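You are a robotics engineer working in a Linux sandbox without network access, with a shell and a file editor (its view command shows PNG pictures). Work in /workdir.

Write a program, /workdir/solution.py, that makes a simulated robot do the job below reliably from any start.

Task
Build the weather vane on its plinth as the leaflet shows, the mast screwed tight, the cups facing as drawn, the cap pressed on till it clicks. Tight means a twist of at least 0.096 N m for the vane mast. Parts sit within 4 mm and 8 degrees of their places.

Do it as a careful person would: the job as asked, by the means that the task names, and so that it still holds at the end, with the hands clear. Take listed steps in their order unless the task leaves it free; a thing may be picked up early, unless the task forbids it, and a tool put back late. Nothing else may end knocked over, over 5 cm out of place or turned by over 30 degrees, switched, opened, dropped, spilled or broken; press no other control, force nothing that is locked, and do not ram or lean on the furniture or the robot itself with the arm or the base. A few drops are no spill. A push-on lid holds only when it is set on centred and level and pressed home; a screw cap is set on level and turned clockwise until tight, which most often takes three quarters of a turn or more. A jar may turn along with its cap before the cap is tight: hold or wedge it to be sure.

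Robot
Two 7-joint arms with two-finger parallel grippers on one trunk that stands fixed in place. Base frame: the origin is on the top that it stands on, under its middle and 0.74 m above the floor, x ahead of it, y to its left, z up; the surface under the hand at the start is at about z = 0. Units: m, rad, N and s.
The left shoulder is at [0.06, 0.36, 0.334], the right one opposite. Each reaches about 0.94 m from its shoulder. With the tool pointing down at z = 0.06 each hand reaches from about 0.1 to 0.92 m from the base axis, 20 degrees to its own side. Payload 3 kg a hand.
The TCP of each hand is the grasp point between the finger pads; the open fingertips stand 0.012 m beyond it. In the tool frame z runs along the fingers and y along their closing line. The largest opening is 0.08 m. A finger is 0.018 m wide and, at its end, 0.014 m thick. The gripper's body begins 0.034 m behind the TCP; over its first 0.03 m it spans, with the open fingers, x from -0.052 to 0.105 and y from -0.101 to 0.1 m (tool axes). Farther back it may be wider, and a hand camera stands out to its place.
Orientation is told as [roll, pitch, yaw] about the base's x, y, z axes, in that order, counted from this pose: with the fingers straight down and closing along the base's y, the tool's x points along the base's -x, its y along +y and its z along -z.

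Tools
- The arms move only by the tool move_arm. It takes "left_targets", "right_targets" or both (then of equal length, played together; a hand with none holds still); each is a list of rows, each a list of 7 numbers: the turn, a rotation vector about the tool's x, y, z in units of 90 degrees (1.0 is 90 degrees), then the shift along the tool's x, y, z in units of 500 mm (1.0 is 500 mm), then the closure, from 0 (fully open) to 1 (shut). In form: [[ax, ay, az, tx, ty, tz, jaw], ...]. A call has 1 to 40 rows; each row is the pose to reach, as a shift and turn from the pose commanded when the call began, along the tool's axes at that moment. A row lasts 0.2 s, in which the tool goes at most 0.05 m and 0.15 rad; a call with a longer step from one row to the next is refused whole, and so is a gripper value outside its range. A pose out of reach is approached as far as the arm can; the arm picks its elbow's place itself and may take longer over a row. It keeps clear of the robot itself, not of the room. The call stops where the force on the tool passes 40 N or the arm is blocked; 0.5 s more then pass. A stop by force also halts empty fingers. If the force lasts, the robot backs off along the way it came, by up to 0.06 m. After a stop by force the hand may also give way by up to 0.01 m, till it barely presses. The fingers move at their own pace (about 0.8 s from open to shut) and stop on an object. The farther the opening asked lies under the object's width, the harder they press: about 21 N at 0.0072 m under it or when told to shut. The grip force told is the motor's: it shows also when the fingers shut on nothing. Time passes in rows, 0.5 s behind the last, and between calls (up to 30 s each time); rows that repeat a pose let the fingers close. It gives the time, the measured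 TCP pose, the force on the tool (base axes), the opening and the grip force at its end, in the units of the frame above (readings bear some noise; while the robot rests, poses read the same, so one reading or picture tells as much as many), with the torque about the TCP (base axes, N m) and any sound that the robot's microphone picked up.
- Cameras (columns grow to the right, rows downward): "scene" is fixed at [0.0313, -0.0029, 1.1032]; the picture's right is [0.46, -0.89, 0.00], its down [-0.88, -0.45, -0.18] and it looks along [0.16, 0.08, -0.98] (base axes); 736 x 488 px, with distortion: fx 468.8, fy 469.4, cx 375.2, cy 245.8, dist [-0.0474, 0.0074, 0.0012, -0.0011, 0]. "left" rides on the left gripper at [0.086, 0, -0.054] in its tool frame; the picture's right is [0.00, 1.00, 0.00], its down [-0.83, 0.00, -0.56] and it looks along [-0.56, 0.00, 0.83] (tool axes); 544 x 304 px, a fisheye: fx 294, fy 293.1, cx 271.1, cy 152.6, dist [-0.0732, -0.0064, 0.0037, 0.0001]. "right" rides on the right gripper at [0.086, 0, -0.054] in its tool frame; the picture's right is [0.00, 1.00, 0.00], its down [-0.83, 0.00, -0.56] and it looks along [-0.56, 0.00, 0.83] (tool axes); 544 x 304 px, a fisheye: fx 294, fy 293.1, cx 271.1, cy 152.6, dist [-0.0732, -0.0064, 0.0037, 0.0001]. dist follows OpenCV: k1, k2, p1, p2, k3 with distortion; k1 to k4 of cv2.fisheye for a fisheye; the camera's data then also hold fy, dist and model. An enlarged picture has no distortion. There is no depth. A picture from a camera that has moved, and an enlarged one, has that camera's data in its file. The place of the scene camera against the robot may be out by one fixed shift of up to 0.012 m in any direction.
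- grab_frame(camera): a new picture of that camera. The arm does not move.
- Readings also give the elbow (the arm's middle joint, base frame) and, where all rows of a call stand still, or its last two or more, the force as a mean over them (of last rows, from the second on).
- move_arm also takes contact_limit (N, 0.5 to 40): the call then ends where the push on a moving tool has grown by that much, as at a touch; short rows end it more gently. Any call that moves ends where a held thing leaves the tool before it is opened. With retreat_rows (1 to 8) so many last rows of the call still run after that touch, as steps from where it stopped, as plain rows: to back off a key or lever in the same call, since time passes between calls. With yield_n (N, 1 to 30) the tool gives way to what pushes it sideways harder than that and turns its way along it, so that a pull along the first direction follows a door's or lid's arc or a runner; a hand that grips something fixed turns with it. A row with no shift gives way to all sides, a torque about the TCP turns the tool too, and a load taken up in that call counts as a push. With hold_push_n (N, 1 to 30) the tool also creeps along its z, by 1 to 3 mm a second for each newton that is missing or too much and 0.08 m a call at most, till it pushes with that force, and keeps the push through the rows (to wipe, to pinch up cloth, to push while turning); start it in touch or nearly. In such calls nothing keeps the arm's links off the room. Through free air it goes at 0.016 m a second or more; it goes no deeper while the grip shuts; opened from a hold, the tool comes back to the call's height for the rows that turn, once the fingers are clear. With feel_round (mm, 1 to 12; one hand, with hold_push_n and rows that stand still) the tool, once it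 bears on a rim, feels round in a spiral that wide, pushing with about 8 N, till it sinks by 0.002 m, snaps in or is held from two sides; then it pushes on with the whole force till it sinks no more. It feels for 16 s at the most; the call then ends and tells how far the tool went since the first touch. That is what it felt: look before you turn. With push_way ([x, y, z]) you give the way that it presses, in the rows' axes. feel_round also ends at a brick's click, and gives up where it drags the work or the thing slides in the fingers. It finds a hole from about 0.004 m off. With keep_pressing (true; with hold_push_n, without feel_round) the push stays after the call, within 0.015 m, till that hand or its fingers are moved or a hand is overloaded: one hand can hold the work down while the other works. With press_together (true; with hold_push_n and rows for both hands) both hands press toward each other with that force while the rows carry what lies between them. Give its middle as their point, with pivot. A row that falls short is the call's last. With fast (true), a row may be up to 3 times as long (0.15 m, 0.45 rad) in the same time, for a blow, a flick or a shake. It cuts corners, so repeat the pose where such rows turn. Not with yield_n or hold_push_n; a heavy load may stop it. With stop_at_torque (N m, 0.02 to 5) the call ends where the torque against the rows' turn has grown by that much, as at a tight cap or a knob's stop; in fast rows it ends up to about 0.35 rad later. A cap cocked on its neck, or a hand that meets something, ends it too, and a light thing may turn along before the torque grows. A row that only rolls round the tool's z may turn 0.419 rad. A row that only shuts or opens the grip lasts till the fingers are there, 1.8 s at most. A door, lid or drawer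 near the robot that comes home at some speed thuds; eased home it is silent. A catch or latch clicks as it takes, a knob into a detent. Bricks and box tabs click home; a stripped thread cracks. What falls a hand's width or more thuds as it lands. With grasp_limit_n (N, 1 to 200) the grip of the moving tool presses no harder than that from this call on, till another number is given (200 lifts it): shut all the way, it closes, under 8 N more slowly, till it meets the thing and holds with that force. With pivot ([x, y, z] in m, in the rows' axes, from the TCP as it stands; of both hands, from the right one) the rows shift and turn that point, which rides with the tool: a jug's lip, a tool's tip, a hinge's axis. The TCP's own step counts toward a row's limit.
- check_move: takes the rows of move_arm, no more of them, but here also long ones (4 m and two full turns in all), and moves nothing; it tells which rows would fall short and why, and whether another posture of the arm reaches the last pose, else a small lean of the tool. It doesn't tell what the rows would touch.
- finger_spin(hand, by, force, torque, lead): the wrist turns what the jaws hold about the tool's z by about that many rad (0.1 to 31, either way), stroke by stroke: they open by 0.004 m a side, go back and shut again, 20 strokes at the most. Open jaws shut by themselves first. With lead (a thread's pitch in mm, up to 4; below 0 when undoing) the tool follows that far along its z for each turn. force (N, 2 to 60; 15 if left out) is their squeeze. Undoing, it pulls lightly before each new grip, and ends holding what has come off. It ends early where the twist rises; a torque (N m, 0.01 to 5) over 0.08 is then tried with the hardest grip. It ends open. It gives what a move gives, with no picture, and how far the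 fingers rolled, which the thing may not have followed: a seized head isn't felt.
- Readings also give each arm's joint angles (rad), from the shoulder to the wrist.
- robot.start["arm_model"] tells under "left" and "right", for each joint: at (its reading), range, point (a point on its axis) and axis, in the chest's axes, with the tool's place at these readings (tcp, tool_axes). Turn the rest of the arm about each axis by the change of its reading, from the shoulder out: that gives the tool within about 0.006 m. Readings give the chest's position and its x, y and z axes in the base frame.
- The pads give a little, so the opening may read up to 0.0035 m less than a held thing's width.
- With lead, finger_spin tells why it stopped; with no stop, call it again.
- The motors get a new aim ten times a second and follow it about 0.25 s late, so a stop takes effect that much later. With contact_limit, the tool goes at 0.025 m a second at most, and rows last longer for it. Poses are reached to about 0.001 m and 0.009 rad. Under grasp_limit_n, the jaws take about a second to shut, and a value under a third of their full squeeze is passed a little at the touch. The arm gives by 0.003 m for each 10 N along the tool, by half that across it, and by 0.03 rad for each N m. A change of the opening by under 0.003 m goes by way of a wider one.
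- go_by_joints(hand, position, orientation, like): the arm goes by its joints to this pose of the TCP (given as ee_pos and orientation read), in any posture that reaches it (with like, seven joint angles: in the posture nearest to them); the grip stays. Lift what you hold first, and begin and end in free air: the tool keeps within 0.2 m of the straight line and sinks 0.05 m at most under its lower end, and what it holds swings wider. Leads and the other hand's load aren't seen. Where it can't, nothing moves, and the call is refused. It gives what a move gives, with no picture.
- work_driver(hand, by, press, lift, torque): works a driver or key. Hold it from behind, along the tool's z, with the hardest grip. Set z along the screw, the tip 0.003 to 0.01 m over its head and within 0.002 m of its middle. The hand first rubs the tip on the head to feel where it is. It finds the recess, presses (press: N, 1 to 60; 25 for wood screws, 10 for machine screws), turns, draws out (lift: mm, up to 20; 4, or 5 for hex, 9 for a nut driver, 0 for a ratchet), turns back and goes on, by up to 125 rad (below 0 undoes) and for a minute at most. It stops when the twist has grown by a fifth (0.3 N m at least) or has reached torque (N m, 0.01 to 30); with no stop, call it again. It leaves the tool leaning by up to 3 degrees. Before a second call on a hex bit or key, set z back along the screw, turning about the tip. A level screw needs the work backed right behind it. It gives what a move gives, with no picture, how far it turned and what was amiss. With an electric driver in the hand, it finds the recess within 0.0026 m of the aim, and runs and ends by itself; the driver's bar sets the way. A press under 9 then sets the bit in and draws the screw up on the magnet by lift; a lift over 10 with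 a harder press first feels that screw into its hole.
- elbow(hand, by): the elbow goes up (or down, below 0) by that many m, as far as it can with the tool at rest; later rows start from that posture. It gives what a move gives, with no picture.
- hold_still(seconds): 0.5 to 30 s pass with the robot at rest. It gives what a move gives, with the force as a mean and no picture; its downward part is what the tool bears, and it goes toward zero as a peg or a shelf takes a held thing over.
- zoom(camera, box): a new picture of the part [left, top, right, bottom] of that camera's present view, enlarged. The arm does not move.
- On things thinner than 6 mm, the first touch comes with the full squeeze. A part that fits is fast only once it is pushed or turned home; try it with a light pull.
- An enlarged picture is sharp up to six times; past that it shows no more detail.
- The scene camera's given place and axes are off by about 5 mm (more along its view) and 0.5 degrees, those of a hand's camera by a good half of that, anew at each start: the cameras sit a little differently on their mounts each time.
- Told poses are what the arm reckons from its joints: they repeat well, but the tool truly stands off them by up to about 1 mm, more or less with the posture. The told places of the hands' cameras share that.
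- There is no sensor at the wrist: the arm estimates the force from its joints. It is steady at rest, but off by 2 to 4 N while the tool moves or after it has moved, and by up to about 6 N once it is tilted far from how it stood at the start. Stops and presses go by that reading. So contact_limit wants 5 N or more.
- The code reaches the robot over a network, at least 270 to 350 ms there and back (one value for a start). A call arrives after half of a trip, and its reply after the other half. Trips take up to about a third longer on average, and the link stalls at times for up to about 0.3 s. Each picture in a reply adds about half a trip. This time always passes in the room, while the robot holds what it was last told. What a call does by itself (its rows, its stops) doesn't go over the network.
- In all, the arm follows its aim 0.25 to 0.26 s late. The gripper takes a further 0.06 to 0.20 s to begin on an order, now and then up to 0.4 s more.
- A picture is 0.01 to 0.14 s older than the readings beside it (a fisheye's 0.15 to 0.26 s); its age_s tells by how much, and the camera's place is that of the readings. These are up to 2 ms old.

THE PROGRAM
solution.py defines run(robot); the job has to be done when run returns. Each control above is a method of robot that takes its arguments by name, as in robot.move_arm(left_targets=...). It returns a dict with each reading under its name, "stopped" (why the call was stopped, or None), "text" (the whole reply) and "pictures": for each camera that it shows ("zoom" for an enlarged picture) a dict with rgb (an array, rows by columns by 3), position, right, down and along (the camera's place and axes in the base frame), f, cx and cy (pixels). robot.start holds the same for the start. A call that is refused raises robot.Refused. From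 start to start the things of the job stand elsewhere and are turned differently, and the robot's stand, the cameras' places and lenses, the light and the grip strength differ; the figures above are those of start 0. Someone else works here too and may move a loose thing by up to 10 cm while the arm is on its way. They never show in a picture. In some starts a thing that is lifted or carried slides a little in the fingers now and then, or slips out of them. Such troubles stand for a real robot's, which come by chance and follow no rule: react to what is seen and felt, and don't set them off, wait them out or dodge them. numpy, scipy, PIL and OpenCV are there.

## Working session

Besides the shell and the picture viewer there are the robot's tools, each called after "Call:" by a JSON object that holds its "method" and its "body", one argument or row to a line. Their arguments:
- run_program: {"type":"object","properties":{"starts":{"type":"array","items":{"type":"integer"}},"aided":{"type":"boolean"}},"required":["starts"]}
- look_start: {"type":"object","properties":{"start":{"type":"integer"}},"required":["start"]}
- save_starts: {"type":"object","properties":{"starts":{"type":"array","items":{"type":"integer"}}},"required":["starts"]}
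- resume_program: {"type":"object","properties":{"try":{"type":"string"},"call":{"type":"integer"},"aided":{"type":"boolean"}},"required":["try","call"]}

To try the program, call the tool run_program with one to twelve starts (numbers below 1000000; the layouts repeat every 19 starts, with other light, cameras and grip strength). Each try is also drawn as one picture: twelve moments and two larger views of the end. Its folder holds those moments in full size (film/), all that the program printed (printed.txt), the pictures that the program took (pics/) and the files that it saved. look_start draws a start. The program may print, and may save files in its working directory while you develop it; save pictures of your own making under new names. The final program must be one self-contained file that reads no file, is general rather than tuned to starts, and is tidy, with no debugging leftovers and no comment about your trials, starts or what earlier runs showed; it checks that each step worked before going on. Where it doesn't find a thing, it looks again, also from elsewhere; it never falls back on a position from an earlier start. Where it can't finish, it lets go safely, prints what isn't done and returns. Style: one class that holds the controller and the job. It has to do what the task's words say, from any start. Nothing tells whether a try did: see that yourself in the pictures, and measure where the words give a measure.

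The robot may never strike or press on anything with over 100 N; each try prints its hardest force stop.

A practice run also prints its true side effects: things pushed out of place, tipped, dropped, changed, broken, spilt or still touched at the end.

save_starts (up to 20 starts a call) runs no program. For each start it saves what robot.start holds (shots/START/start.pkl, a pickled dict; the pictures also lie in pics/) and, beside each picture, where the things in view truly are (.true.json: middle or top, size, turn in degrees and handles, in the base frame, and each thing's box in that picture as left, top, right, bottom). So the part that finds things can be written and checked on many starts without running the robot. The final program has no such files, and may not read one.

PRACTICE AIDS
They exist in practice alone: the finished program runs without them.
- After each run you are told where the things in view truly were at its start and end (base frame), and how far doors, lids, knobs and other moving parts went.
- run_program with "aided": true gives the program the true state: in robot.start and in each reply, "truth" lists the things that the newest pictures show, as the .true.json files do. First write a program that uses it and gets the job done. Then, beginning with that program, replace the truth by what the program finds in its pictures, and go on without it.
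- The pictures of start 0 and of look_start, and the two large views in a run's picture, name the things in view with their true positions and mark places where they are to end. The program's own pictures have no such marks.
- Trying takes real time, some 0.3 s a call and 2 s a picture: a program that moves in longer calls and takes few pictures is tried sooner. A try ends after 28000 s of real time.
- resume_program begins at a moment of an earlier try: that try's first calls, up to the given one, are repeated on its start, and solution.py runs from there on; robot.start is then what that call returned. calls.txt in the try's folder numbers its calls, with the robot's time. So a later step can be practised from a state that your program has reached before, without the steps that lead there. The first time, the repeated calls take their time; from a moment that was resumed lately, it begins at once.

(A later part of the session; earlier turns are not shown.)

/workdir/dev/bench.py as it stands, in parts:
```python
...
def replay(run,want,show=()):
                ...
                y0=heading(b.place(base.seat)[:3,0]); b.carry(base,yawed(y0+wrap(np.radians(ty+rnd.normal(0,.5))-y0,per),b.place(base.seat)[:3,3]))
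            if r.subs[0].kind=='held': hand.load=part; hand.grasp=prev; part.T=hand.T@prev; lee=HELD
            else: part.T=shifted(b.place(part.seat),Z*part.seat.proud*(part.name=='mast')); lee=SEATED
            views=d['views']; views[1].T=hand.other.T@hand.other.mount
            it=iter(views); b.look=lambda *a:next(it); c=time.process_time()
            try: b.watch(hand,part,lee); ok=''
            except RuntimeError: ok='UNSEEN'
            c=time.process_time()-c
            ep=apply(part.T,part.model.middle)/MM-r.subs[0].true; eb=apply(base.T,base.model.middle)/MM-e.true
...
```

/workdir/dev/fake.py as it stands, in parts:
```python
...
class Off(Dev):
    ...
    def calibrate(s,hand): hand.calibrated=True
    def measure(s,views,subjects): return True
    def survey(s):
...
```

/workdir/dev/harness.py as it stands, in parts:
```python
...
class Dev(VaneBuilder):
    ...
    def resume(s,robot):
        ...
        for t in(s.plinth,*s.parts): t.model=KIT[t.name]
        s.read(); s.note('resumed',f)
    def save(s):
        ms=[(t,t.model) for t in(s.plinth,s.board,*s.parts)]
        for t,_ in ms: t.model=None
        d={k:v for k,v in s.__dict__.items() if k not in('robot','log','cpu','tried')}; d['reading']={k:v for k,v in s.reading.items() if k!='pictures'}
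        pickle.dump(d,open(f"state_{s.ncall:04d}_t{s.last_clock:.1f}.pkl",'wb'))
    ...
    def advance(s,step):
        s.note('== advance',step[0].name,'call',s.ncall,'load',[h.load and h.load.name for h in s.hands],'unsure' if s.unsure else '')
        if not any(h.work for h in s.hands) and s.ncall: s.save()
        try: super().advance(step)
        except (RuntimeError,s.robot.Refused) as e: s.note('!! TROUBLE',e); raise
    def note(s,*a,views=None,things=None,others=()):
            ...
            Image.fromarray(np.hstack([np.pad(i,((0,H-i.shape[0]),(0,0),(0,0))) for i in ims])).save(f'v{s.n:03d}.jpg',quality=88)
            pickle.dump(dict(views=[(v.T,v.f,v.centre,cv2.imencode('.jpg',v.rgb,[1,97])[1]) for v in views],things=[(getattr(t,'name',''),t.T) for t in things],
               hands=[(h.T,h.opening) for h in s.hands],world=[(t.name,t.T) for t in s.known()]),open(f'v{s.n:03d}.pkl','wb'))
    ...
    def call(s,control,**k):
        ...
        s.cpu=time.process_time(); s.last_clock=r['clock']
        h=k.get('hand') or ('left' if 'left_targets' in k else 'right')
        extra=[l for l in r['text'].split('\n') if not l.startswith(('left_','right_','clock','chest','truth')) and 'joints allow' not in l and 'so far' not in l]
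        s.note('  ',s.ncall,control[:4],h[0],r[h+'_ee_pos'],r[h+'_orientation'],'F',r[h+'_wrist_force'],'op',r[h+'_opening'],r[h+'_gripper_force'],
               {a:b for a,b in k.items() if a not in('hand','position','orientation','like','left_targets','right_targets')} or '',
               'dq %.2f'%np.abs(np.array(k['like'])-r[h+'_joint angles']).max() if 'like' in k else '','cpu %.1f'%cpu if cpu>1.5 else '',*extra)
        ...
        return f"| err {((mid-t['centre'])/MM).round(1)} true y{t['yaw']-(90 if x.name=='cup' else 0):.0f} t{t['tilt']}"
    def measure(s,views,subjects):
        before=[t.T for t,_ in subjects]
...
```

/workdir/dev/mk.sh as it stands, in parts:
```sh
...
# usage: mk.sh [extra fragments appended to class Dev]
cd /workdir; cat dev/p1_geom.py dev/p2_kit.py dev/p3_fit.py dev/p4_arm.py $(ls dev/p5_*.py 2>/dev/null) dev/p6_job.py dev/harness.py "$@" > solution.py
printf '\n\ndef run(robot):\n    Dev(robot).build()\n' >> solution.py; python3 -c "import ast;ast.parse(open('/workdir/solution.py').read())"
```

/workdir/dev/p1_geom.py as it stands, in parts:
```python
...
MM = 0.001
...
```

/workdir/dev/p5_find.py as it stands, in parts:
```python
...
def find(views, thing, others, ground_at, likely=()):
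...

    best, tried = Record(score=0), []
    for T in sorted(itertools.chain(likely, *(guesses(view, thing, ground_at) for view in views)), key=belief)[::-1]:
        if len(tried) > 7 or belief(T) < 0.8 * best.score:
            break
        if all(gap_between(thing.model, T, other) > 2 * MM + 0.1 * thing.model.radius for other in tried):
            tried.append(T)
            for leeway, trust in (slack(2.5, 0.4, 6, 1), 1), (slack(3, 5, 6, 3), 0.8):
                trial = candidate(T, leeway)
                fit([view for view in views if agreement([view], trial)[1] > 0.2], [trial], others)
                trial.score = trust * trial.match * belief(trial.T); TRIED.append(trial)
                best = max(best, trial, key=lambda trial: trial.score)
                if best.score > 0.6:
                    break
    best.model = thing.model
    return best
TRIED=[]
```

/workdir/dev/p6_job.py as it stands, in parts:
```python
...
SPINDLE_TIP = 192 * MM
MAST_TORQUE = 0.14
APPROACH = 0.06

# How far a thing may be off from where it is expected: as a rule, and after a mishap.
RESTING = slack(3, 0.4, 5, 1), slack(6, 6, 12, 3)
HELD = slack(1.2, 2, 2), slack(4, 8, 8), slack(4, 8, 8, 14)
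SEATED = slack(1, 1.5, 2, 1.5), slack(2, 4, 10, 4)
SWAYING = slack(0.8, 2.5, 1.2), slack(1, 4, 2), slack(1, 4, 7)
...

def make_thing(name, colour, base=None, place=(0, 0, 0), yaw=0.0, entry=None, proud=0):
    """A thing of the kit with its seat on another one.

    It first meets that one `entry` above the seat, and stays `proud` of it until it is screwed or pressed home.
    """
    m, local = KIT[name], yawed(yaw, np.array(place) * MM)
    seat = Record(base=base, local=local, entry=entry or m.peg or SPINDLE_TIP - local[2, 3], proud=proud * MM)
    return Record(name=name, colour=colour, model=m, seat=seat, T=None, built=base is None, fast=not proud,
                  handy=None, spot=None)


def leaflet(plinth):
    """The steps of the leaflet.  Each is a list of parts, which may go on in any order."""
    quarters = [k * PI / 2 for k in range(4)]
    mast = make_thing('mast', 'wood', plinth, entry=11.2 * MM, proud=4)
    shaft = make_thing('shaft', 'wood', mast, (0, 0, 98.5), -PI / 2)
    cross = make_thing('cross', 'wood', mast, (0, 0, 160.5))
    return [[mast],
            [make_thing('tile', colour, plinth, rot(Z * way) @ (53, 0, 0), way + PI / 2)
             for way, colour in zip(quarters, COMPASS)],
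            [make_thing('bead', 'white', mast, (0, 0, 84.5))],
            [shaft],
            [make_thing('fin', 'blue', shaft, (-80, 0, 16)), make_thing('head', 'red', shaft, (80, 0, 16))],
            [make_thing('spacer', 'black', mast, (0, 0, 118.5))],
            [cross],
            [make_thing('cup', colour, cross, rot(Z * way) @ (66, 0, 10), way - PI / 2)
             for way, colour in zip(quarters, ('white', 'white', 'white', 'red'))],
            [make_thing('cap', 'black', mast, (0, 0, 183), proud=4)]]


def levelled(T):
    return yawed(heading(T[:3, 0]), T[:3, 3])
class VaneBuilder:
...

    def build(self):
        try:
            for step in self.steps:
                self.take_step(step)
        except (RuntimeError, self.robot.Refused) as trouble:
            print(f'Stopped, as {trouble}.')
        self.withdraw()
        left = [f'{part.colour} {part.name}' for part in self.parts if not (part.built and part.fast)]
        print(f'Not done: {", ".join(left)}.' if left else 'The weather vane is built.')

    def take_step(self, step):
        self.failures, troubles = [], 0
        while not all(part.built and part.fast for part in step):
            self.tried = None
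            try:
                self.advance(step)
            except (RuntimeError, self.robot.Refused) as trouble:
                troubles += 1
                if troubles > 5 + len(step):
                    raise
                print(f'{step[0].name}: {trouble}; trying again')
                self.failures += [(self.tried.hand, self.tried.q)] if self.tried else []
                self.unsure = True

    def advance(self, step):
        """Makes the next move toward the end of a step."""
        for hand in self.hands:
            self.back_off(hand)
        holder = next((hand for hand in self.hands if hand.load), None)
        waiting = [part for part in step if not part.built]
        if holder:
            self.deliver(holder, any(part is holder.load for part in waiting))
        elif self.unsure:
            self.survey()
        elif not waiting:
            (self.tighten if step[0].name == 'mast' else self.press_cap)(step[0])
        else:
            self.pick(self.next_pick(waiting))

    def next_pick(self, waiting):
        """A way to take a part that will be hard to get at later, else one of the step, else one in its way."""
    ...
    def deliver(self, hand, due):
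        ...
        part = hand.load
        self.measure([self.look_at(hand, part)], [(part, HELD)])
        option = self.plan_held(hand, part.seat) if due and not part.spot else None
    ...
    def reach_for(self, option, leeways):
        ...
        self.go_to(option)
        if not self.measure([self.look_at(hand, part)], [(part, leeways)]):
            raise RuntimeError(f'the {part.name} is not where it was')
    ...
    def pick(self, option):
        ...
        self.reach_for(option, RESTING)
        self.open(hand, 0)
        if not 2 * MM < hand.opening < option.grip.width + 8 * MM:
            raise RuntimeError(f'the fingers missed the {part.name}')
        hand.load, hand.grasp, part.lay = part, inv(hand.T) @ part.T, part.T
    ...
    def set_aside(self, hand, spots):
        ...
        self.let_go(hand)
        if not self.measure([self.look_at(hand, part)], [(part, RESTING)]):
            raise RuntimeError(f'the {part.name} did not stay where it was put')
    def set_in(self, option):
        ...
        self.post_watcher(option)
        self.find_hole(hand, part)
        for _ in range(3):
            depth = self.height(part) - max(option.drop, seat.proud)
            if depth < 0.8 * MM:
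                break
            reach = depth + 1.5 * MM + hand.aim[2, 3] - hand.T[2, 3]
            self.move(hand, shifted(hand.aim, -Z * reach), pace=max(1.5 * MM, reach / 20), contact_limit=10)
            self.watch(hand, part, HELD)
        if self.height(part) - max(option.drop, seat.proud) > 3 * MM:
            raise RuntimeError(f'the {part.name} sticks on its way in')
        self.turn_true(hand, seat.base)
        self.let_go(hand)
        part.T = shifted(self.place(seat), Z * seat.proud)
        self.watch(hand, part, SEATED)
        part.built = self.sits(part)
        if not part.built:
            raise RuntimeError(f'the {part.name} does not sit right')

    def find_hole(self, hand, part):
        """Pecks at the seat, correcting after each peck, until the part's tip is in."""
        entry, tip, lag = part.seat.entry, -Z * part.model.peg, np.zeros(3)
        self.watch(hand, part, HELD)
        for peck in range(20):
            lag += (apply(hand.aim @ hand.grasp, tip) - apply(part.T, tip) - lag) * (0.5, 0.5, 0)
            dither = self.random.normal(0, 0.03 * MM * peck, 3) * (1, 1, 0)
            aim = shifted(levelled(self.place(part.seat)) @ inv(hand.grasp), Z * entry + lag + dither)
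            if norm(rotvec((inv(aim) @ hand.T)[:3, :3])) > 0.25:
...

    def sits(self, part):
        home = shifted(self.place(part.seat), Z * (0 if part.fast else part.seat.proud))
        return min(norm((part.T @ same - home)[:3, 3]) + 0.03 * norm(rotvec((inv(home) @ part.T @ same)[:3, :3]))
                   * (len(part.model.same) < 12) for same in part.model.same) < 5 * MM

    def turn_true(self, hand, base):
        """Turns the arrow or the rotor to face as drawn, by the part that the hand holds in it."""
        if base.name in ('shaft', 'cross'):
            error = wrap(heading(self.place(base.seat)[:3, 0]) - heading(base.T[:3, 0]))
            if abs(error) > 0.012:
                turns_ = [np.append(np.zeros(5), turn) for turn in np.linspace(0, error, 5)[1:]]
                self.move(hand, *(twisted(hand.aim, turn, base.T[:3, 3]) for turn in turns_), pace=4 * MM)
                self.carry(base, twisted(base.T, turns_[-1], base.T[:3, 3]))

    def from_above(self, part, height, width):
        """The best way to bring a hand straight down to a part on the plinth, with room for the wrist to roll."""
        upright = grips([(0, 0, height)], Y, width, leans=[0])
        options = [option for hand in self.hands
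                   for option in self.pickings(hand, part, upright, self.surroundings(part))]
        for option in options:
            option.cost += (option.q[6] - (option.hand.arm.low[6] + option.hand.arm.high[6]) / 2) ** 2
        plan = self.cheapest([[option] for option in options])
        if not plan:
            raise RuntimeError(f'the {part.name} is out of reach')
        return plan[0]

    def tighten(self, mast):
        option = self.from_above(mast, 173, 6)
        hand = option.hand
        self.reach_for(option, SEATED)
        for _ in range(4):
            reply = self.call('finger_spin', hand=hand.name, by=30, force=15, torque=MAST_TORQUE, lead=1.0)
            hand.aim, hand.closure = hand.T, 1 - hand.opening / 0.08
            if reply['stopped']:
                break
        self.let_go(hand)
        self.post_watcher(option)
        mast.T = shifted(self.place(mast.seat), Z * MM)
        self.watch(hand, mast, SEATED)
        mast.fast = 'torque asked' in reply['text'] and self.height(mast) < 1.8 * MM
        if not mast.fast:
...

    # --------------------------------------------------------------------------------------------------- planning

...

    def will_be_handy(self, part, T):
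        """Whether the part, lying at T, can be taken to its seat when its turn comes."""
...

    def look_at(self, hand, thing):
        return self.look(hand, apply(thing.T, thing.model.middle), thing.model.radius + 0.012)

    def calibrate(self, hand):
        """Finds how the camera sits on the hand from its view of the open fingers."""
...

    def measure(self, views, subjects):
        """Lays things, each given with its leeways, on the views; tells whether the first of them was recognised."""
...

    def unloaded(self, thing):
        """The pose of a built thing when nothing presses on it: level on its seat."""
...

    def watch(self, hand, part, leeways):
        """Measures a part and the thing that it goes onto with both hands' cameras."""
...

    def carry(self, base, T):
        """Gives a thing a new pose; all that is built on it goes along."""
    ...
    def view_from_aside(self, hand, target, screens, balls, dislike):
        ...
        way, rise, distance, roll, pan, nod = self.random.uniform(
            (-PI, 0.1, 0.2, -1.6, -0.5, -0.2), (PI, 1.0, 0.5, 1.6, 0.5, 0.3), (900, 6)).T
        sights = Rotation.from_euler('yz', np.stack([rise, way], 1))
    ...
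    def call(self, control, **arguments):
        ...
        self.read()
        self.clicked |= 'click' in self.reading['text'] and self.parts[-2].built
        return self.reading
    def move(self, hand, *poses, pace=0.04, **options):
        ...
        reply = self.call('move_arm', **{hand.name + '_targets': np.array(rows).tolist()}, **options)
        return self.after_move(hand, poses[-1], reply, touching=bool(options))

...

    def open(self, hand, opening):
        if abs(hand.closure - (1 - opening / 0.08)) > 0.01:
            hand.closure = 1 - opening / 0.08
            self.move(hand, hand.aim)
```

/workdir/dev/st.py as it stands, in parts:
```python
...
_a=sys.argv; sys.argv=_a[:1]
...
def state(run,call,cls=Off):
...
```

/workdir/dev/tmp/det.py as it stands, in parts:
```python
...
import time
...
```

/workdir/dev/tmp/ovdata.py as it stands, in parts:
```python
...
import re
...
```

```bash
cd /workdir; cp dev/p6_job.py dev/tmp/p6_b.py; python3 - <<'E'
s=open('dev/p6_job.py').read()
def sub(a,b,n=1):
    global s
    assert s.count(a)>=1,a
    s=s.replace(a,b) if n==0 else s.replace(a,b,n)
def between(a,b,new):
    global s
    i=s.index(a); j=s.index(b,i); s=s[:i]+new+s[j:]
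sub("MAST_TORQUE = 0.14\n","")
sub("SEATED = slack(1, 1.5, 2, 1.5), slack(2, 4, 10, 4)","SEATED = slack(1, 1.5, 2, 1.5), slack(2, 4, 8, 4), slack(4, 10, 12, 9)")
between("def make_thing(","def levelled(",'''def make_thing(name, colour, base=None, place=(0, 0, 0), yaw=0.0, entry=None, proud=0):
    """A thing of the kit with its seat on another one.

    It first meets that one `entry` above the seat, and stays `proud` of it until it is screwed or pressed home.
    """
    m, local = KIT[name], yawed(yaw, np.array(place) * MM)
    seat = Record(base=base, local=local, entry=entry or m.peg or SPINDLE_TIP - local[2, 3], proud=proud * MM)
    return Record(name=name, colour=colour, model=m, seat=seat, T=None, built=base is None, handy=None, spot=None,
                  spins=name in ('shaft', 'cross'))


def leaflet(plinth):
    """The steps of the leaflet.  Each is a list of parts, which may go on in any order."""
    quarters = [k * PI / 2 for k in range(4)]
    mast = make_thing('mast', 'wood', plinth, entry=11.2 * MM, proud=4)
    shaft = make_thing('shaft', 'wood', mast, (0, 0, 98.5), -PI / 2)
    cross = make_thing('cross', 'wood', mast, (0, 0, 160.5))
    return [[mast],
            [make_thing('tile', colour, plinth, rot(Z * way) @ (53, 0, 0), way + PI / 2)
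             for way, colour in zip(quarters, COMPASS)],
            [make_thing('bead', 'white', mast, (0, 0, 84.5))],
            [shaft],
            [make_thing('fin', 'blue', shaft, (-80, 0, 16)), make_thing('head', 'red', shaft, (80, 0, 16))],
            [make_thing('spacer', 'black', mast, (0, 0, 118.5))],
            [cross],
            [make_thing('cup', colour, cross, rot(Z * way) @ (66, 0, 10), way - PI / 2)
             for way, colour in zip(quarters, ('white', 'white', 'white', 'red'))],
            [make_thing('cap', 'black', mast, (0, 0, 184.3), proud=1)]]


''')
between("    def build(self):","    def next_pick(",'''    def build(self):
        steps = list(self.steps)
        try:
            while steps:
                self.take_step(steps[0])
                del steps[0]
        except (RuntimeError, self.robot.Refused) as trouble:
            print(f'Stopped, as {trouble}.')
        self.withdraw()
        left = [f'{part.colour} {part.name}' for step in steps for part in step]
        print(f'Not done: {", ".join(left)}.' if left else 'The weather vane is built.')

    def take_step(self, step):
        self.failures = []
        for allowed in range(8 + 2 * len(step), -1, -1):
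            try:
                while not self.advance(step):
                    pass
                return
            except (RuntimeError, self.robot.Refused) as trouble:
                if not allowed:
                    raise
                print(f'Trying again, as {trouble}.')
                self.failures += [(self.tried.hand, self.tried.q)] if self.tried else []
                self.unsure = True

    def advance(self, step):
        """Makes the next move of a step, and tells whether that ended it."""
        self.tried = None
        for hand in self.hands:
            self.back_off(hand)
        holder = next((hand for hand in self.hands if hand.load), None)
        waiting = [part for part in step if not part.built]
        if holder:
            self.deliver(holder, any(part is holder.load for part in waiting))
        elif self.unsure:
            self.survey()
        elif waiting:
            self.pick(self.next_pick(waiting))
        else:
            finish = {'mast': self.tighten, 'fin': self.true_up, 'cup': self.true_up, 'cap': self.press_home}
            if step[0].name in finish:
                finish[step[0].name](*step)
            return True
        return False

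''')
sub("self.measure([self.look_at(hand, part)], [(part, HELD)])","self.inspect(hand, part, HELD)")
sub("if not self.measure([self.look_at(hand, part)], [(part, leeways)]):","if not self.inspect(hand, part, leeways):")
sub("if not self.measure([self.look_at(hand, part)], [(part, RESTING)]):","if not self.inspect(hand, part, RESTING):")
between("        self.find_hole(hand, part)\n        for _ in range(3):","    def find_hole(",'''        self.find_hole(hand, part)
        rest = max(option.drop, seat.proud)
        for beyond in 1.5 * MM, 3 * MM, 4.5 * MM:
            level = (self.unloaded(seat.base) @ seat.local)[2, 3] + rest
            reach = max(0, (hand.aim @ hand.grasp)[2, 3] - level + beyond)
            self.move(hand, shifted(hand.aim, -Z * reach), pace=max(1.5 * MM, reach / 20), contact_limit=10)
            self.watch(hand, part)
            if self.height(part) < rest + 2.5 * MM:
                break
        else:
            raise RuntimeError(f'the {part.name} sticks on its way in')
        self.turn_true(hand, seat.base)
        self.let_go(hand)
        self.check_seated(hand, part)

    def check_seated(self, hand, part):
        part.T, part.built = shifted(self.place(part.seat), Z * part.seat.proud), True
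        try:
            seen = self.watch(hand, part)
        finally:
            part.built = False
        if not (seen and self.sits(part)):
            raise RuntimeError(f'the {part.name} does not sit right')
        part.built = True

''')
sub('''        try:
            seen = self.watch(hand, part)
        finally:
            part.built = False
        if not (seen and self.sits(part)):
            raise RuntimeError(f'the {part.name} does not sit right')
        part.built = True
''','''        part.built = self.watch(hand, part) and self.sits(part)
        if not part.built:
            raise RuntimeError(f'the {part.name} does not sit right')
''')
sub("self.watch(hand, part, HELD)","self.watch(hand, part)",0)
between("    def sits(self","    # --------------------------------------------------------------------------------------------------- planning",'''    def sits(self, part):
        off = inv(self.place(part.seat)) @ part.T
        for same in part.model.same:
            T = off @ same
            error = angle(T[:3, 2], Z) if len(part.model.same) >= 12 else norm(rotvec(T[:3, :3]))
            if error < 0.11 and norm(T[:3, 3] - Z * np.clip(T[2, 3], 0, part.seat.proud)) < 3.5 * MM:
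                return True
        return False

    def askew(self, base):
        """How far the arrow or the rotor has to turn to face as drawn."""
        return wrap(heading(self.place(base.seat)[:3, 0]) - heading(base.T[:3, 0])) if base.spins else 0

    def turn_true(self, hand, base):
        """Turns the arrow or the rotor to face as drawn, by the part that the hand holds in it."""
        turn = self.askew(base)
        if abs(turn) > 0.015:
            self.swing(hand, base.T[:3, 3], turn)
            self.carry(base, twisted(base.T, np.append(np.zeros(5), turn), base.T[:3, 3]))

    def swing(self, hand, point, turn):
        """Turns the tool about the upright through a point."""
        twists = np.linspace(0, (0, 0, 0, 0, 0, turn), 2 + int(abs(turn) / 0.04))[1:]
        self.move(hand, *(twisted(hand.aim, twist, point) for twist in twists), pace=8 * MM)

    def true_up(self, *parts):
        """Sees that the arrow or the rotor, with these parts in it, faces as drawn."""
        base = parts[0].seat.base
        if abs(self.askew(base)) > 0.024 + 0.01 * len(self.failures):
            option = self.best_way(parts, lambda part: [grip for grip in part.model.grips if grip.cost < 2.5])
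            self.reach_for(option, SEATED)
            self.post_watcher(option)
            self.open(option.hand, 0)
            self.watch(option.hand, option.part)
            self.turn_true(option.hand, base)
            self.let_go(option.hand)
            self.check_seated(option.hand, option.part)
            if abs(self.askew(base)) > 0.024:
                raise RuntimeError(f'the {base.name} does not face as drawn')

    def best_way(self, parts, grips_of, roll=0):
        """The best way to bring a hand to one of some built parts; `roll` weighs room for the wrist to turn."""
        options = [option for hand, part in itertools.product(self.hands, parts)
                   for option in self.pickings(hand, part, grips_of(part), self.surroundings(part))]
        for option in options:
            option.cost += roll * (option.q[6] - (option.hand.arm.low[6] + option.hand.arm.high[6]) / 2) ** 2
        plan = self.cheapest([[option] for option in options])
        if not plan:
            raise RuntimeError(f'the {parts[0].name} is out of reach')
        return plan[0]

    def tighten(self, mast):
        """Spins the mast down by its spindle, then turns it tight by the post, which gives the fingers more hold."""
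        option = self.best_way([mast], lambda part: grips([(0, 0, 173)], Y, 6, leans=[0]), roll=1)
        hand, stops = option.hand, 0
        self.reach_for(option, SEATED)
        for _ in range(4):
            reply = self.call('finger_spin', hand=hand.name, by=18 if not stops else 4, force=40, torque=0.05, lead=1.0)
            hand.aim, hand.closure = hand.T, 1 - hand.opening / 0.08
            stops = stops + 1 if reply['stopped'] else 0
            if stops == 2:
                break
        self.let_go(hand)
        mast.T = self.place(mast.seat)
        option = self.plan_sweep(mast)
        hand = option.hand
        self.reach_for(option, SEATED)
        for stroke in range(2):
            if stroke:
                self.swing(hand, mast.T[:3, 3], SWEEP)
            self.open(hand, 0, limit=28)
            self.swing(hand, mast.T[:3, 3], -SWEEP)
            self.feel(hand)
            self.open(hand, option.opening)
            self.feel(hand)
        self.let_go(hand)
        self.post_watcher(option)
        self.check_seated(hand, mast)
        if self.height(mast) > 1.8 * MM:
            raise RuntimeError('the mast is not screwed home')
        mast.T = self.place(mast.seat)

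    def feel(self, hand):
        return self.call('hold_still', seconds=1.0)[hand.name + '_moment'][2]

    def press_home(self, cap):
        """Presses the cap home with the shut fingertips, harder each time, until it clicks."""
        option = self.best_way([cap], lambda part: grips([(0, 0, 33)], Y, 0, leans=[0]))
        hand = option.hand
        self.reach_for(option, SEATED)
        self.open(hand, 0)
        above = hand.aim
        for limit in 12, 20, 30:
            self.move(hand, shifted(above, -Z * 0.02), pace=MM, contact_limit=limit)
            self.move(hand, above, pace=5 * MM)
            if self.clicked:
                break
        self.let_go(hand)
        cap.built = self.inspect(hand, cap, SEATED) and self.sits(cap)
        if not (cap.built and self.clicked):
            raise RuntimeError('the cap has not clicked home')

''')
sub("APPROACH = 0.06\n","APPROACH = 0.06\nSWEEP = PI / 3\n")
sub('''    def will_be_handy(''','''    def plan_sweep(self, mast):
        """A way to take the mast by its post from which the hand can swing clockwise round it."""
        chains, balls, post = [], self.surroundings(mast), grips([(0, 0, 72)], Y, 20)
        for hand in self.hands:
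            options = self.pickings(hand, mast, post, balls)
            for first in options:
                turned = [yawed(-SWEEP * share)[:3, :3] @ first.T[:3, :3] for share in (0, 0.5, 1)]
                chain = [option for R in turned for option in options if option.grip is first.grip
                         and np.allclose(option.T[:3, :3], R, atol=0.05) and norm(option.q - first.q) < 1.6]
                chains += [chain] * (len(chain) == 3)
        plan = self.cheapest(chains)
        if not plan:
            raise RuntimeError('there is no room to tighten the mast')
        plan[0].postures = np.vstack([option.postures for option in plan])
        return plan[0]

    def will_be_handy(''')
between("    def measure(self","    def unloaded(",'''    def inspect(self, hand, thing, leeways):
        """Measures a thing with one hand's camera, and tells whether it was recognised."""
        view = self.look(hand, apply(thing.T, thing.model.middle), thing.model.radius + 0.012)
        return self.accept(self.measure([view], thing, leeways))

    def watch(self, hand, part):
        """Measures a part and the thing that it goes onto with both cameras; tells whether the part was recognised."""
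        base = part.seat.base
        centre = apply(self.place(part.seat), Z * (min(self.height(part), part.seat.entry) + 8 * MM))
        views = [self.look(h, centre, 0.045) for h in (hand, hand.other)]
        views[1].slack = slack(0.8, 0.12, 0.12)
        lower = self.measure(views, base, SWAYING if base.spins else FIXED)
        self.accept(lower)
        upper = self.measure(views, part, HELD if hand.load else SEATED)
        fit(views, [lower, upper], self.hand_models() + self.known(base, part), search=False)
        self.accept(lower)
        return self.accept(upper)

    def measure(self, views, thing, leeways):
        """The best fit of a thing's model near its expected pose; the leeway is widened while the fit is poor."""
        holder = next((hand for hand in self.hands if hand.load is thing), None)
        m = showing(thing.model, thing.T) if leeways is RESTING else thing.model
        pivot = apply(inv(holder.grasp), Z * 3 * MM) if holder else m.middle
        expected = self.unloaded(thing) if leeways is FIXED or leeways is SWAYING else thing.T
        trials = []
        for wide, leeway in enumerate(leeways):
            trials.append(Record(thing=thing, holder=holder, model=m, T=expected, slack=leeway, pivot=pivot, wide=wide))
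            fit([Record(**vars(view)) for view in views], trials[-1:], self.hand_models() + self.known(thing))
            if trials[-1].match - 0.03 * wide > 0.8:
                break
        best = max(trials, key=lambda trial: trial.match - 0.05 * trial.wide)
        best.slack = leeways[0]
        return best

    def accept(self, trial):
        """Takes a fitted pose as the thing's own if enough of its edges were found."""
        if trial.match > 0.5:
            self.carry(trial.thing, trial.T)
            if trial.holder:
                trial.holder.grasp = inv(trial.holder.T) @ trial.T
        return trial.match > 0.5

''')
between("    def watch(self, hand, part, leeways):","    def carry(","")
between("    def look_at(self","    def calibrate(","")
sub("self.clicked |= 'click' in self.reading['text'] and self.parts[-2].built","self.clicked |= 'snap' in self.reading['text'] or 'click' in self.reading['text']")
sub('''    def open(self, hand, opening):
        if abs(hand.closure - (1 - opening / 0.08)) > 0.01:
            hand.closure = 1 - opening / 0.08
            self.move(hand, hand.aim)''','''    def open(self, hand, opening, limit=200):
        if abs(hand.closure - (1 - opening / 0.08)) > 0.01:
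            hand.closure = 1 - opening / 0.08
            self.move(hand, hand.aim, grasp_limit_n=limit)''')
sub("touching=bool(options)","touching='contact_limit' in options")
sub('''        self.open(hand, 0)
        if not 2 * MM''','''        self.open(hand, 0)
        self.clicked = False
        if not 2 * MM''')
sub('''        self.watch(hand, part)
        for peck in range(20):
''','''        self.watch(hand, part)
        for peck in range(20):
''')
sub('''            self.watch(hand, part)
            if self.height(part) < entry - 2 * MM:
                return
''','''            if not self.watch(hand, part):
                raise RuntimeError(f'the {part.name} is not to be seen at its seat')
            if self.height(part) < entry - 2 * MM:
                return
''')
open('dev/p6_job.py','w').write(s)

s=open('dev/p5_find.py').read()
between("    best, tried = Record","TRIED=[]",'''    best, tried = Record(score=0), []
    for poses in likely, itertools.chain(*(guesses(view, thing, ground_at) for view in views)):
        for T in sorted(poses, key=belief, reverse=True) if best.score < 0.6 else ():
            if len(tried) > 8 or belief(T) < max(0.25, 0.8 * best.score):
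                break
            if all(gap_between(thing.model, T, other) > 2 * MM + 0.1 * thing.model.radius for other in tried):
                tried.append(T)
                for leeway, trust in (slack(2.5, 0.4, 6, 1), 1), (slack(3, 5, 6, 3), 0.8):
                    trial = candidate(T, leeway)
                    fit([view for view in views if agreement([view], trial)[1] > 0.2], [trial], others)
                    trial.score = trust * trial.match * belief(trial.T); TRIED.append(trial)
                    best = max(best, trial, key=lambda trial: trial.score)
                    if best.score > 0.6:
                        break
    best.model = thing.model
    return best
''')
open('dev/p5_find.py','w').write(s)

s=open('dev/harness.py').read()
between("    def measure(s,","    def calibrate(s",'''    def measure(s,views,thing,lee):
        t=super().measure(views,thing,lee); t.kind={id(RESTING):'rest',id(HELD):'held',id(SEATED):'seat',id(FIXED):'fix',id(SWAYING):'sway'}[id(lee)]; t.before=thing.T; t.views=views
        s.trials=[t]+getattr(s,'trials',[]); return t
    def report(s):
        trials,s.trials=s.trials,[]
        for k,tr in enumerate(trials):
            t=tr.thing; views=tr.views; off=f"d{norm(apply(t.T,t.model.middle)-apply(tr.before,t.model.middle))/MM:.1f}/{np.degrees(norm(rotvec((inv(t.T)@tr.before)[:3,:3]))):.0f}"
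            if len(views)>1 and k==0: off+=f" off {(apply(inv(s.place(t.seat))@t.T,-Z*t.model.peg)/MM+Z*t.model.peg/MM).round(1)}"
            s.note('M',t.name,tr.kind,f"m{tr.match:.2f}{'W'*tr.wide}",show_T(t),off,s.against(t),views=views if k==0 else None,things=trials,others=s.hand_models()+s.known(*(x.thing for x in trials)))
    def inspect(s,*a): r=super().inspect(*a); s.report(); return r
    def watch(s,*a): r=super().watch(*a); s.report(); return r
    def feel(s,hand):
        r=super().feel(hand); s.note('X feel',s.reading[hand.name+'_moment'],hand.opening); return r
''')
sub("try: super().advance(step)","try: return super().advance(step)")
sub("h=k.get('hand') or ('left' if 'left_targets' in k else 'right')","h=k.get('hand') or ('left' if 'left_targets' in k else 'right')")
sub("and 'so far' not in l]","and 'so far' not in l and 'head pan' not in l]")
sub("'left_targets','right_targets')}","'left_targets','right_targets','grasp_limit_n')}")
sub("'log','cpu','tried')","'log','cpu','tried','trials')")
sub("[(getattr(t,'name',''),t.T) for t in things]","[(getattr(getattr(t,'thing',t),'name',''),t.T) for t in things]")
sub("        s.read(); s.note('resumed',f)","        s.read(); s.note('resumed',f)\n        while len(s.steps)>1 and s.steps[0][0].name!=s.step_name: del s.steps[0]")
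sub("        s.note('== advance',","        s.step_name=step[0].name; s.note('== advance',")
open('dev/harness.py','w').write(s)
s=open('dev/fake.py').read()
sub("    def measure(s,views,subjects): return True","    def inspect(s,*a): return True\n    def watch(s,*a): return True\n    def feel(s,*a): return 0")
open('dev/fake.py','w').write(s)
s=open('dev/bench.py').read()
sub("m([\\d.]+)W?","m([\\d.]+)W*")
sub("lee=HELD","pass"); sub("; lee=SEATED","; part.built=True")
sub('''            try: b.watch(hand,part,lee); ok=''
            except RuntimeError: ok='UNSEEN'
''','''            b.accept=lambda t:(setattr(t.thing,'match',t.match),VaneBuilder.accept(b,t))[1]; ok='' if b.watch(hand,part) else 'UNSEEN'
''')
open('dev/bench.py','w').write(s)
E
sed -i 's/(-PI, 0.1, 0.2, -1.6, -0.5, -0.2), (PI, 1.0, 0.5, 1.6, 0.5, 0.3), (900, 6))/(-PI, 0.1, 0.2, -1.6, -0.5, -0.2), (PI, 1.0, 0.5, 1.6, 0.5, 0.3), (2500, 6))/' dev/p6_job.py
(OMP_NUM_THREADS=1 python3 dev/bench.py shaft,cross,mast,plinth 012_start7,012_start10,012_start3 2>&1 | grep -E "bad|seat|Error|line" > /tmp/f1.txt &) ; OMP_NUM_THREADS=1 timeout 500 python3 dev/fake.py 13 1 2>&1 | tail -32 | cut -c1-120; sleep 20; cat /tmp/f1.txt
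```

```text
  mast  wood   r w6 tilt 0 c0.1 ->plinth tilt 0 c0.1 drop0 t16 j4 cpu21
  mast  wood   r w6 tilt 0 c0.1   mast  wood   l w20 tilt 60 c1.5 Trying again, as the mast is not screwed home.
  mast  wood   r w6 tilt 0 c0.1   mast  wood   l w20 tilt 60 c4.1 Trying again, as the mast is not screwed home.
  mast  wood   r w6 tilt 0 c0.1   mast  wood   l w20 tilt 60 c18.5 Trying again, as the mast is not screwed home.
  mast  wood   r w6 tilt 0 c0.1 Trying again, as there is no room to tighten the mast.
  mast  wood   r w6 tilt 0 c0.7 Trying again, as there is no room to tighten the mast.
  mast  wood   l w6 tilt 0 c1.4 Trying again, as there is no room to tighten the mast.
  mast  wood   r w6 tilt 0 c1.4 Trying again, as there is no room to tighten the mast.
  mast  wood   l w6 tilt 0 c1.8 Trying again, as there is no room to tighten the mast.
  mast  wood   r w6 tilt 0 c2.1 Trying again, as there is no room to tighten the mast.
  mast  wood   l w6 tilt 0 c2.6 Trying again, as there is no room to tighten the mast.
  mast  wood   r w6 tilt 0 c3.2 Stopped, as there is no room to tighten the mast.
Not done: wood mast, red tile, green tile, blue tile, yellow tile, white bead, wood shaft, blue fin, red head, black spa
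END 13 t309 cpu47 j 41
start 1
  cup   white  r w33 tilt 50 c1.3 ->board  tilt 50 c0.9 drop0 t17 j4 cpu7
  cup   white  r w36 tilt 48 c1.1 ->board  tilt 48 c0.4 drop0 t36 j6 cpu8
  cup   red    r w36 tilt 30 c0.3 ->board  tilt 30 c0.4 drop0 t60 j10 cpu9
  mast  wood   r w6 tilt 0 c0.1 ->plinth tilt 0 c0.2 drop0 t81 j13 cpu11
  mast  wood   r w6 tilt 0 c0.1   mast  wood   r w20 tilt 70 c0.9 Trying again, as the mast is not screwed home.
  mast  wood   l w6 tilt 0 c0.3   mast  wood   l w20 tilt 60 c1.7 Trying again, as the mast is not screwed home.
  mast  wood   r w6 tilt 0 c0.6   mast  wood   r w20 tilt 70 c3.3 Trying again, as the mast is not screwed home.
  mast  wood   l w6 tilt 0 c0.7   mast  wood   l w20 tilt 60 c4.1 Trying again, as the mast is not screwed home.
  mast  wood   r w6 tilt 0 c1.0   mast  wood   r w20 tilt 70 c17.7 Trying again, as the mast is not screwed home.
  mast  wood   l w6 tilt 0 c1.1   mast  wood   l w20 tilt 60 c18.5 Trying again, as the mast is not screwed home.
  mast  wood   r w6 tilt 0 c1.4 Trying again, as there is no room to tighten the mast.
  mast  wood   l w6 tilt 0 c1.5 Trying again, as there is no room to tighten the mast.
  mast  wood   l w6 tilt 0 c1.9 Trying again, as there is no room to tighten the mast.
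  mast  wood   r w6 tilt 0 c2.1 Trying again, as there is no room to tighten the mast.
  mast  wood   r w6 tilt 0 c2.5 Stopped, as there is no room to tighten the mast.
Not done: wood mast, red tile, green tile, blue tile, yellow tile, white bead, wood shaft, blue fin, red head, black spa
END 1 t526 cpu38 j 76
276 bad, old bad [13. 57.] mean rel/tilt/yaw/cpu [1.15 0.24 0.28 0.27]
mast seat 6 median [ 0.16 -0.02 -0.3   0.84  1.  ] sd [0.28 0.67 0.13]
tile seat 12 median [-0.01  0.04 -0.04  0.91  0.95] sd [0.3  0.24 0.61]
bead seat 3 median [-0.02  0.16 -1.73  0.91  0.85] sd [0.16 0.26 0.47]
shaft seat 3 median [ 0.11  0.03 -0.37  0.92  0.84] sd [0.65 0.06 0.74]
fin seat 3 median [0.05 0.02 0.34 0.96 0.96] sd [0.33 0.24 0.07]
head seat 3 median [0.48 0.53 0.02 0.73 0.91] sd [2.87 0.37 6.75]
spacer seat 2 median [-0.13  0.13 -0.13  0.75  0.79] sd [0.14 0.43 0.6 ]
cross seat 2 median [ 0.17 -0.07  0.39  0.94  0.72] sd [0.13 0.31 0.02]
cup seat 8 median [-0.31  0.1   1.06  0.81  0.91] sd [0.42 0.25 0.56]
cap seat 2 median [-0.42  0.45 -0.53  0.81  0.83] sd [0.49 0.01 1.02]
```

```bash
cd /workdir && wc -l dev/p*.py && cat dev/mk.sh && cat dev/p1_geom.py
```

```text
  172 dev/p1_geom.py
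  130 dev/p2_kit.py
  158 dev/p3_fit.py
   81 dev/p4_arm.py
  131 dev/p5_find.py
  938 dev/p6_job.py
 1610 total
#!/bin/sh
# usage: mk.sh [extra fragments appended to class Dev]
cd /workdir; cat dev/p1_geom.py dev/p2_kit.py dev/p3_fit.py dev/p4_arm.py $(ls dev/p5_*.py 2>/dev/null) dev/p6_job.py dev/harness.py "$@" > solution.py
printf '\n\ndef run(robot):\n    Dev(robot).build()\n' >> solution.py; python3 -c "import ast;ast.parse(open('/workdir/solution.py').read())"
"""Builds the weather vane kit on its plinth with two arms.

Every part has a small solid model.  Parts are found by colour and outline, and their poses are refined by laying
the model's edges on enlarged pictures of the hand cameras.  One hand carries a part while the other one watches
it from the side until it is over its seat.  Lengths are metres, except in the models, which are in millimetres.
"""
import bisect
import functools
import heapq
import itertools
from types import SimpleNamespace as Record

import cv2
import numpy as np
from scipy.sparse.csgraph import dijkstra
from scipy.spatial import ConvexHull
from scipy.spatial.distance import cdist
from scipy.spatial.transform import Rotation

MM = 0.001
PI = np.pi
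X, Y, Z = np.eye(3)


# ---------------------------------------------------------------------------------------------------- geometry

def rot(vector):
    return Rotation.from_rotvec(np.array(vector, float)).as_matrix()


def rotvec(matrix):
    return Rotation.from_matrix(matrix).as_rotvec()


def pose(position=(0, 0, 0), turn=np.eye(3)):
    T = np.eye(4)
    T[:3, :3], T[:3, 3] = turn, position
    return T


def inv(T):
    return pose(-T[:3, :3].T @ T[:3, 3], T[:3, :3].T)


def apply(T, points):
    return np.asarray(points) @ T[:3, :3].T + T[:3, 3]


def shifted(T, shift):
    return pose(T[:3, 3] + shift, T[:3, :3])


def twisted(T, twist, about):
    """T shifted by twist[:3] and turned by twist[3:] about a point, all in the base frame."""
    turn = rot(twist[3:])
    return pose(about + twist[:3] + turn @ (T[:3, 3] - about), turn @ T[:3, :3])


def norm(vectors):
    return np.linalg.norm(vectors, axis=-1)


def unit(vectors):
    return vectors / (norm(vectors)[..., None] + 1e-12)


def angle(a, b):
    return np.arccos(np.clip(unit(a) @ unit(b), -1, 1))


def heading(vector):
    return np.arctan2(vector[1], vector[0])


def yawed(turn, position=(0, 0, 0)):
    return pose(position, rot(Z * turn))


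def wrap(value, period=2 * PI):
    return (value + period / 2) % period - period / 2


def aligning(a, b):
    """The least rotation that takes the direction a to b."""
    axis = np.cross(a, b)
    return rot(unit(axis if norm(axis) > 1e-9 else np.cross(a, [0.6, 0.8, 0.0])) * angle(a, b))


def slack(shift, tilt, yaw, rise=None):
    """How far a thing may be off, in millimetres and degrees."""
    return np.concatenate([np.array([shift, shift, shift if rise is None else rise]) * MM,
                           np.radians([tilt, tilt, yaw])])


# ------------------------------------------------------------------------------------------------ solid models

def box(x, y, z, bevel=0.0):
    """Corners of a box; each argument is a range or a width about zero."""
    spans = [s if np.ndim(s) else (-s / 2, s / 2) for s in (x, y, z)]
    corners = np.array(list(itertools.product(*[(a + bevel, b - bevel) for a, b in spans])))
    if not bevel:
        return corners
    ball = unit(np.array([v for v in itertools.product((-1, -0.42, 0, 0.42, 1), repeat=3) if np.abs(v).max() == 1]))
    return (corners[:, None] + bevel * ball).reshape(-1, 3)


def ring(radius, z, n=48):
    a = np.arange(n) * 2 * PI / n
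    return np.stack([radius * np.cos(a), radius * np.sin(a), np.full(n, z)], 1)


def lathe(*profile):
    return np.concatenate([ring(radius, z) for radius, z in profile])


def drum(radius, low, high, bevel):
    return lathe((radius - bevel, low), (radius, low + bevel), (radius, high - bevel), (radius - bevel, high))


def plate(outline, thickness):
    return np.array([(x, y, z) for x, z in outline for y in (-thickness / 2, thickness / 2)])


def hole(x, length, width, z):
    """The rim of a rectangular hole in a face that looks up."""
    return np.array([(x + a * length / 2, b * width / 2, z) for a, b in ((-1, -1), (1, -1), (1, 1), (-1, 1))]), Z


def around(items, count):
    """Copies of point sets or marks, turned evenly about z."""
    turns = [rot(Z * k * 2 * PI / count).T for k in range(count)]
    return [(item[0] @ R, item[1] @ R) if isinstance(item, tuple) else item @ R for R in turns for item in items]


def surface(hull, spacing):
    """Points spread over a convex hull, its corners first."""
    random = np.random.default_rng(0)
    faces = hull.points[hull.simplices]
    areas = norm(np.cross(faces[:, 1] - faces[:, 0], faces[:, 2] - faces[:, 0]))
    chosen = random.choice(len(faces), int(4 * areas.sum() / spacing ** 2), p=areas / areas.sum())
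    inner = np.einsum('nk,nkj->nj', random.dirichlet((0.5, 0.5, 0.5), len(chosen)), faces[chosen])
    points = np.concatenate([hull.points[hull.vertices], inner])
    return points[np.unique((points / spacing).round(), axis=0, return_index=True)[1]]


def model(solids, marks=(), spacing=5, **facts):
    """A union of convex solids with lines drawn on it, as planes, edges and points on its surface."""
    m = Record(solids=[], planes=[], ends=[], normals=[], sharp=[], points=np.zeros((0, 3)), **facts)
    for points in solids:
        hull = ConvexHull(points * MM)
        m.solids.append(hull.points[hull.vertices])
        m.planes.append(np.unique(hull.equations.round(7), axis=0))
        m.points = np.concatenate([m.points, surface(hull, spacing * MM)])
        faces = hull.equations[:, :3]
        for i, k in itertools.product(range(len(faces)), range(3)):
            j = hull.neighbors[i, k]
            bend = faces[i] @ faces[j]
            if i < j and bend < 0.99999:
                m.ends.append(hull.points[np.delete(hull.simplices[i], k)])
                m.normals.append((faces[i], faces[j]))
                m.sharp.append(bend < 0.85)
    for loop, normal in marks:
        for a, b in zip(loop, np.roll(loop, -1, 0)) if len(loop) > 2 else [loop]:
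            m.ends.append(np.array([a, b]) * MM)
            m.normals.append((normal, normal))
            m.sharp.append(True)
    m.ends, m.normals, m.sharp = np.array(m.ends), np.array(m.normals), np.array(m.sharp)
    m.corners = np.concatenate(m.solids) if solids else m.ends.reshape(-1, 3)
    m.middle = (m.corners.min(0) + m.corners.max(0)) / 2
    m.radius = norm(m.corners - m.middle).max()
    return m
```

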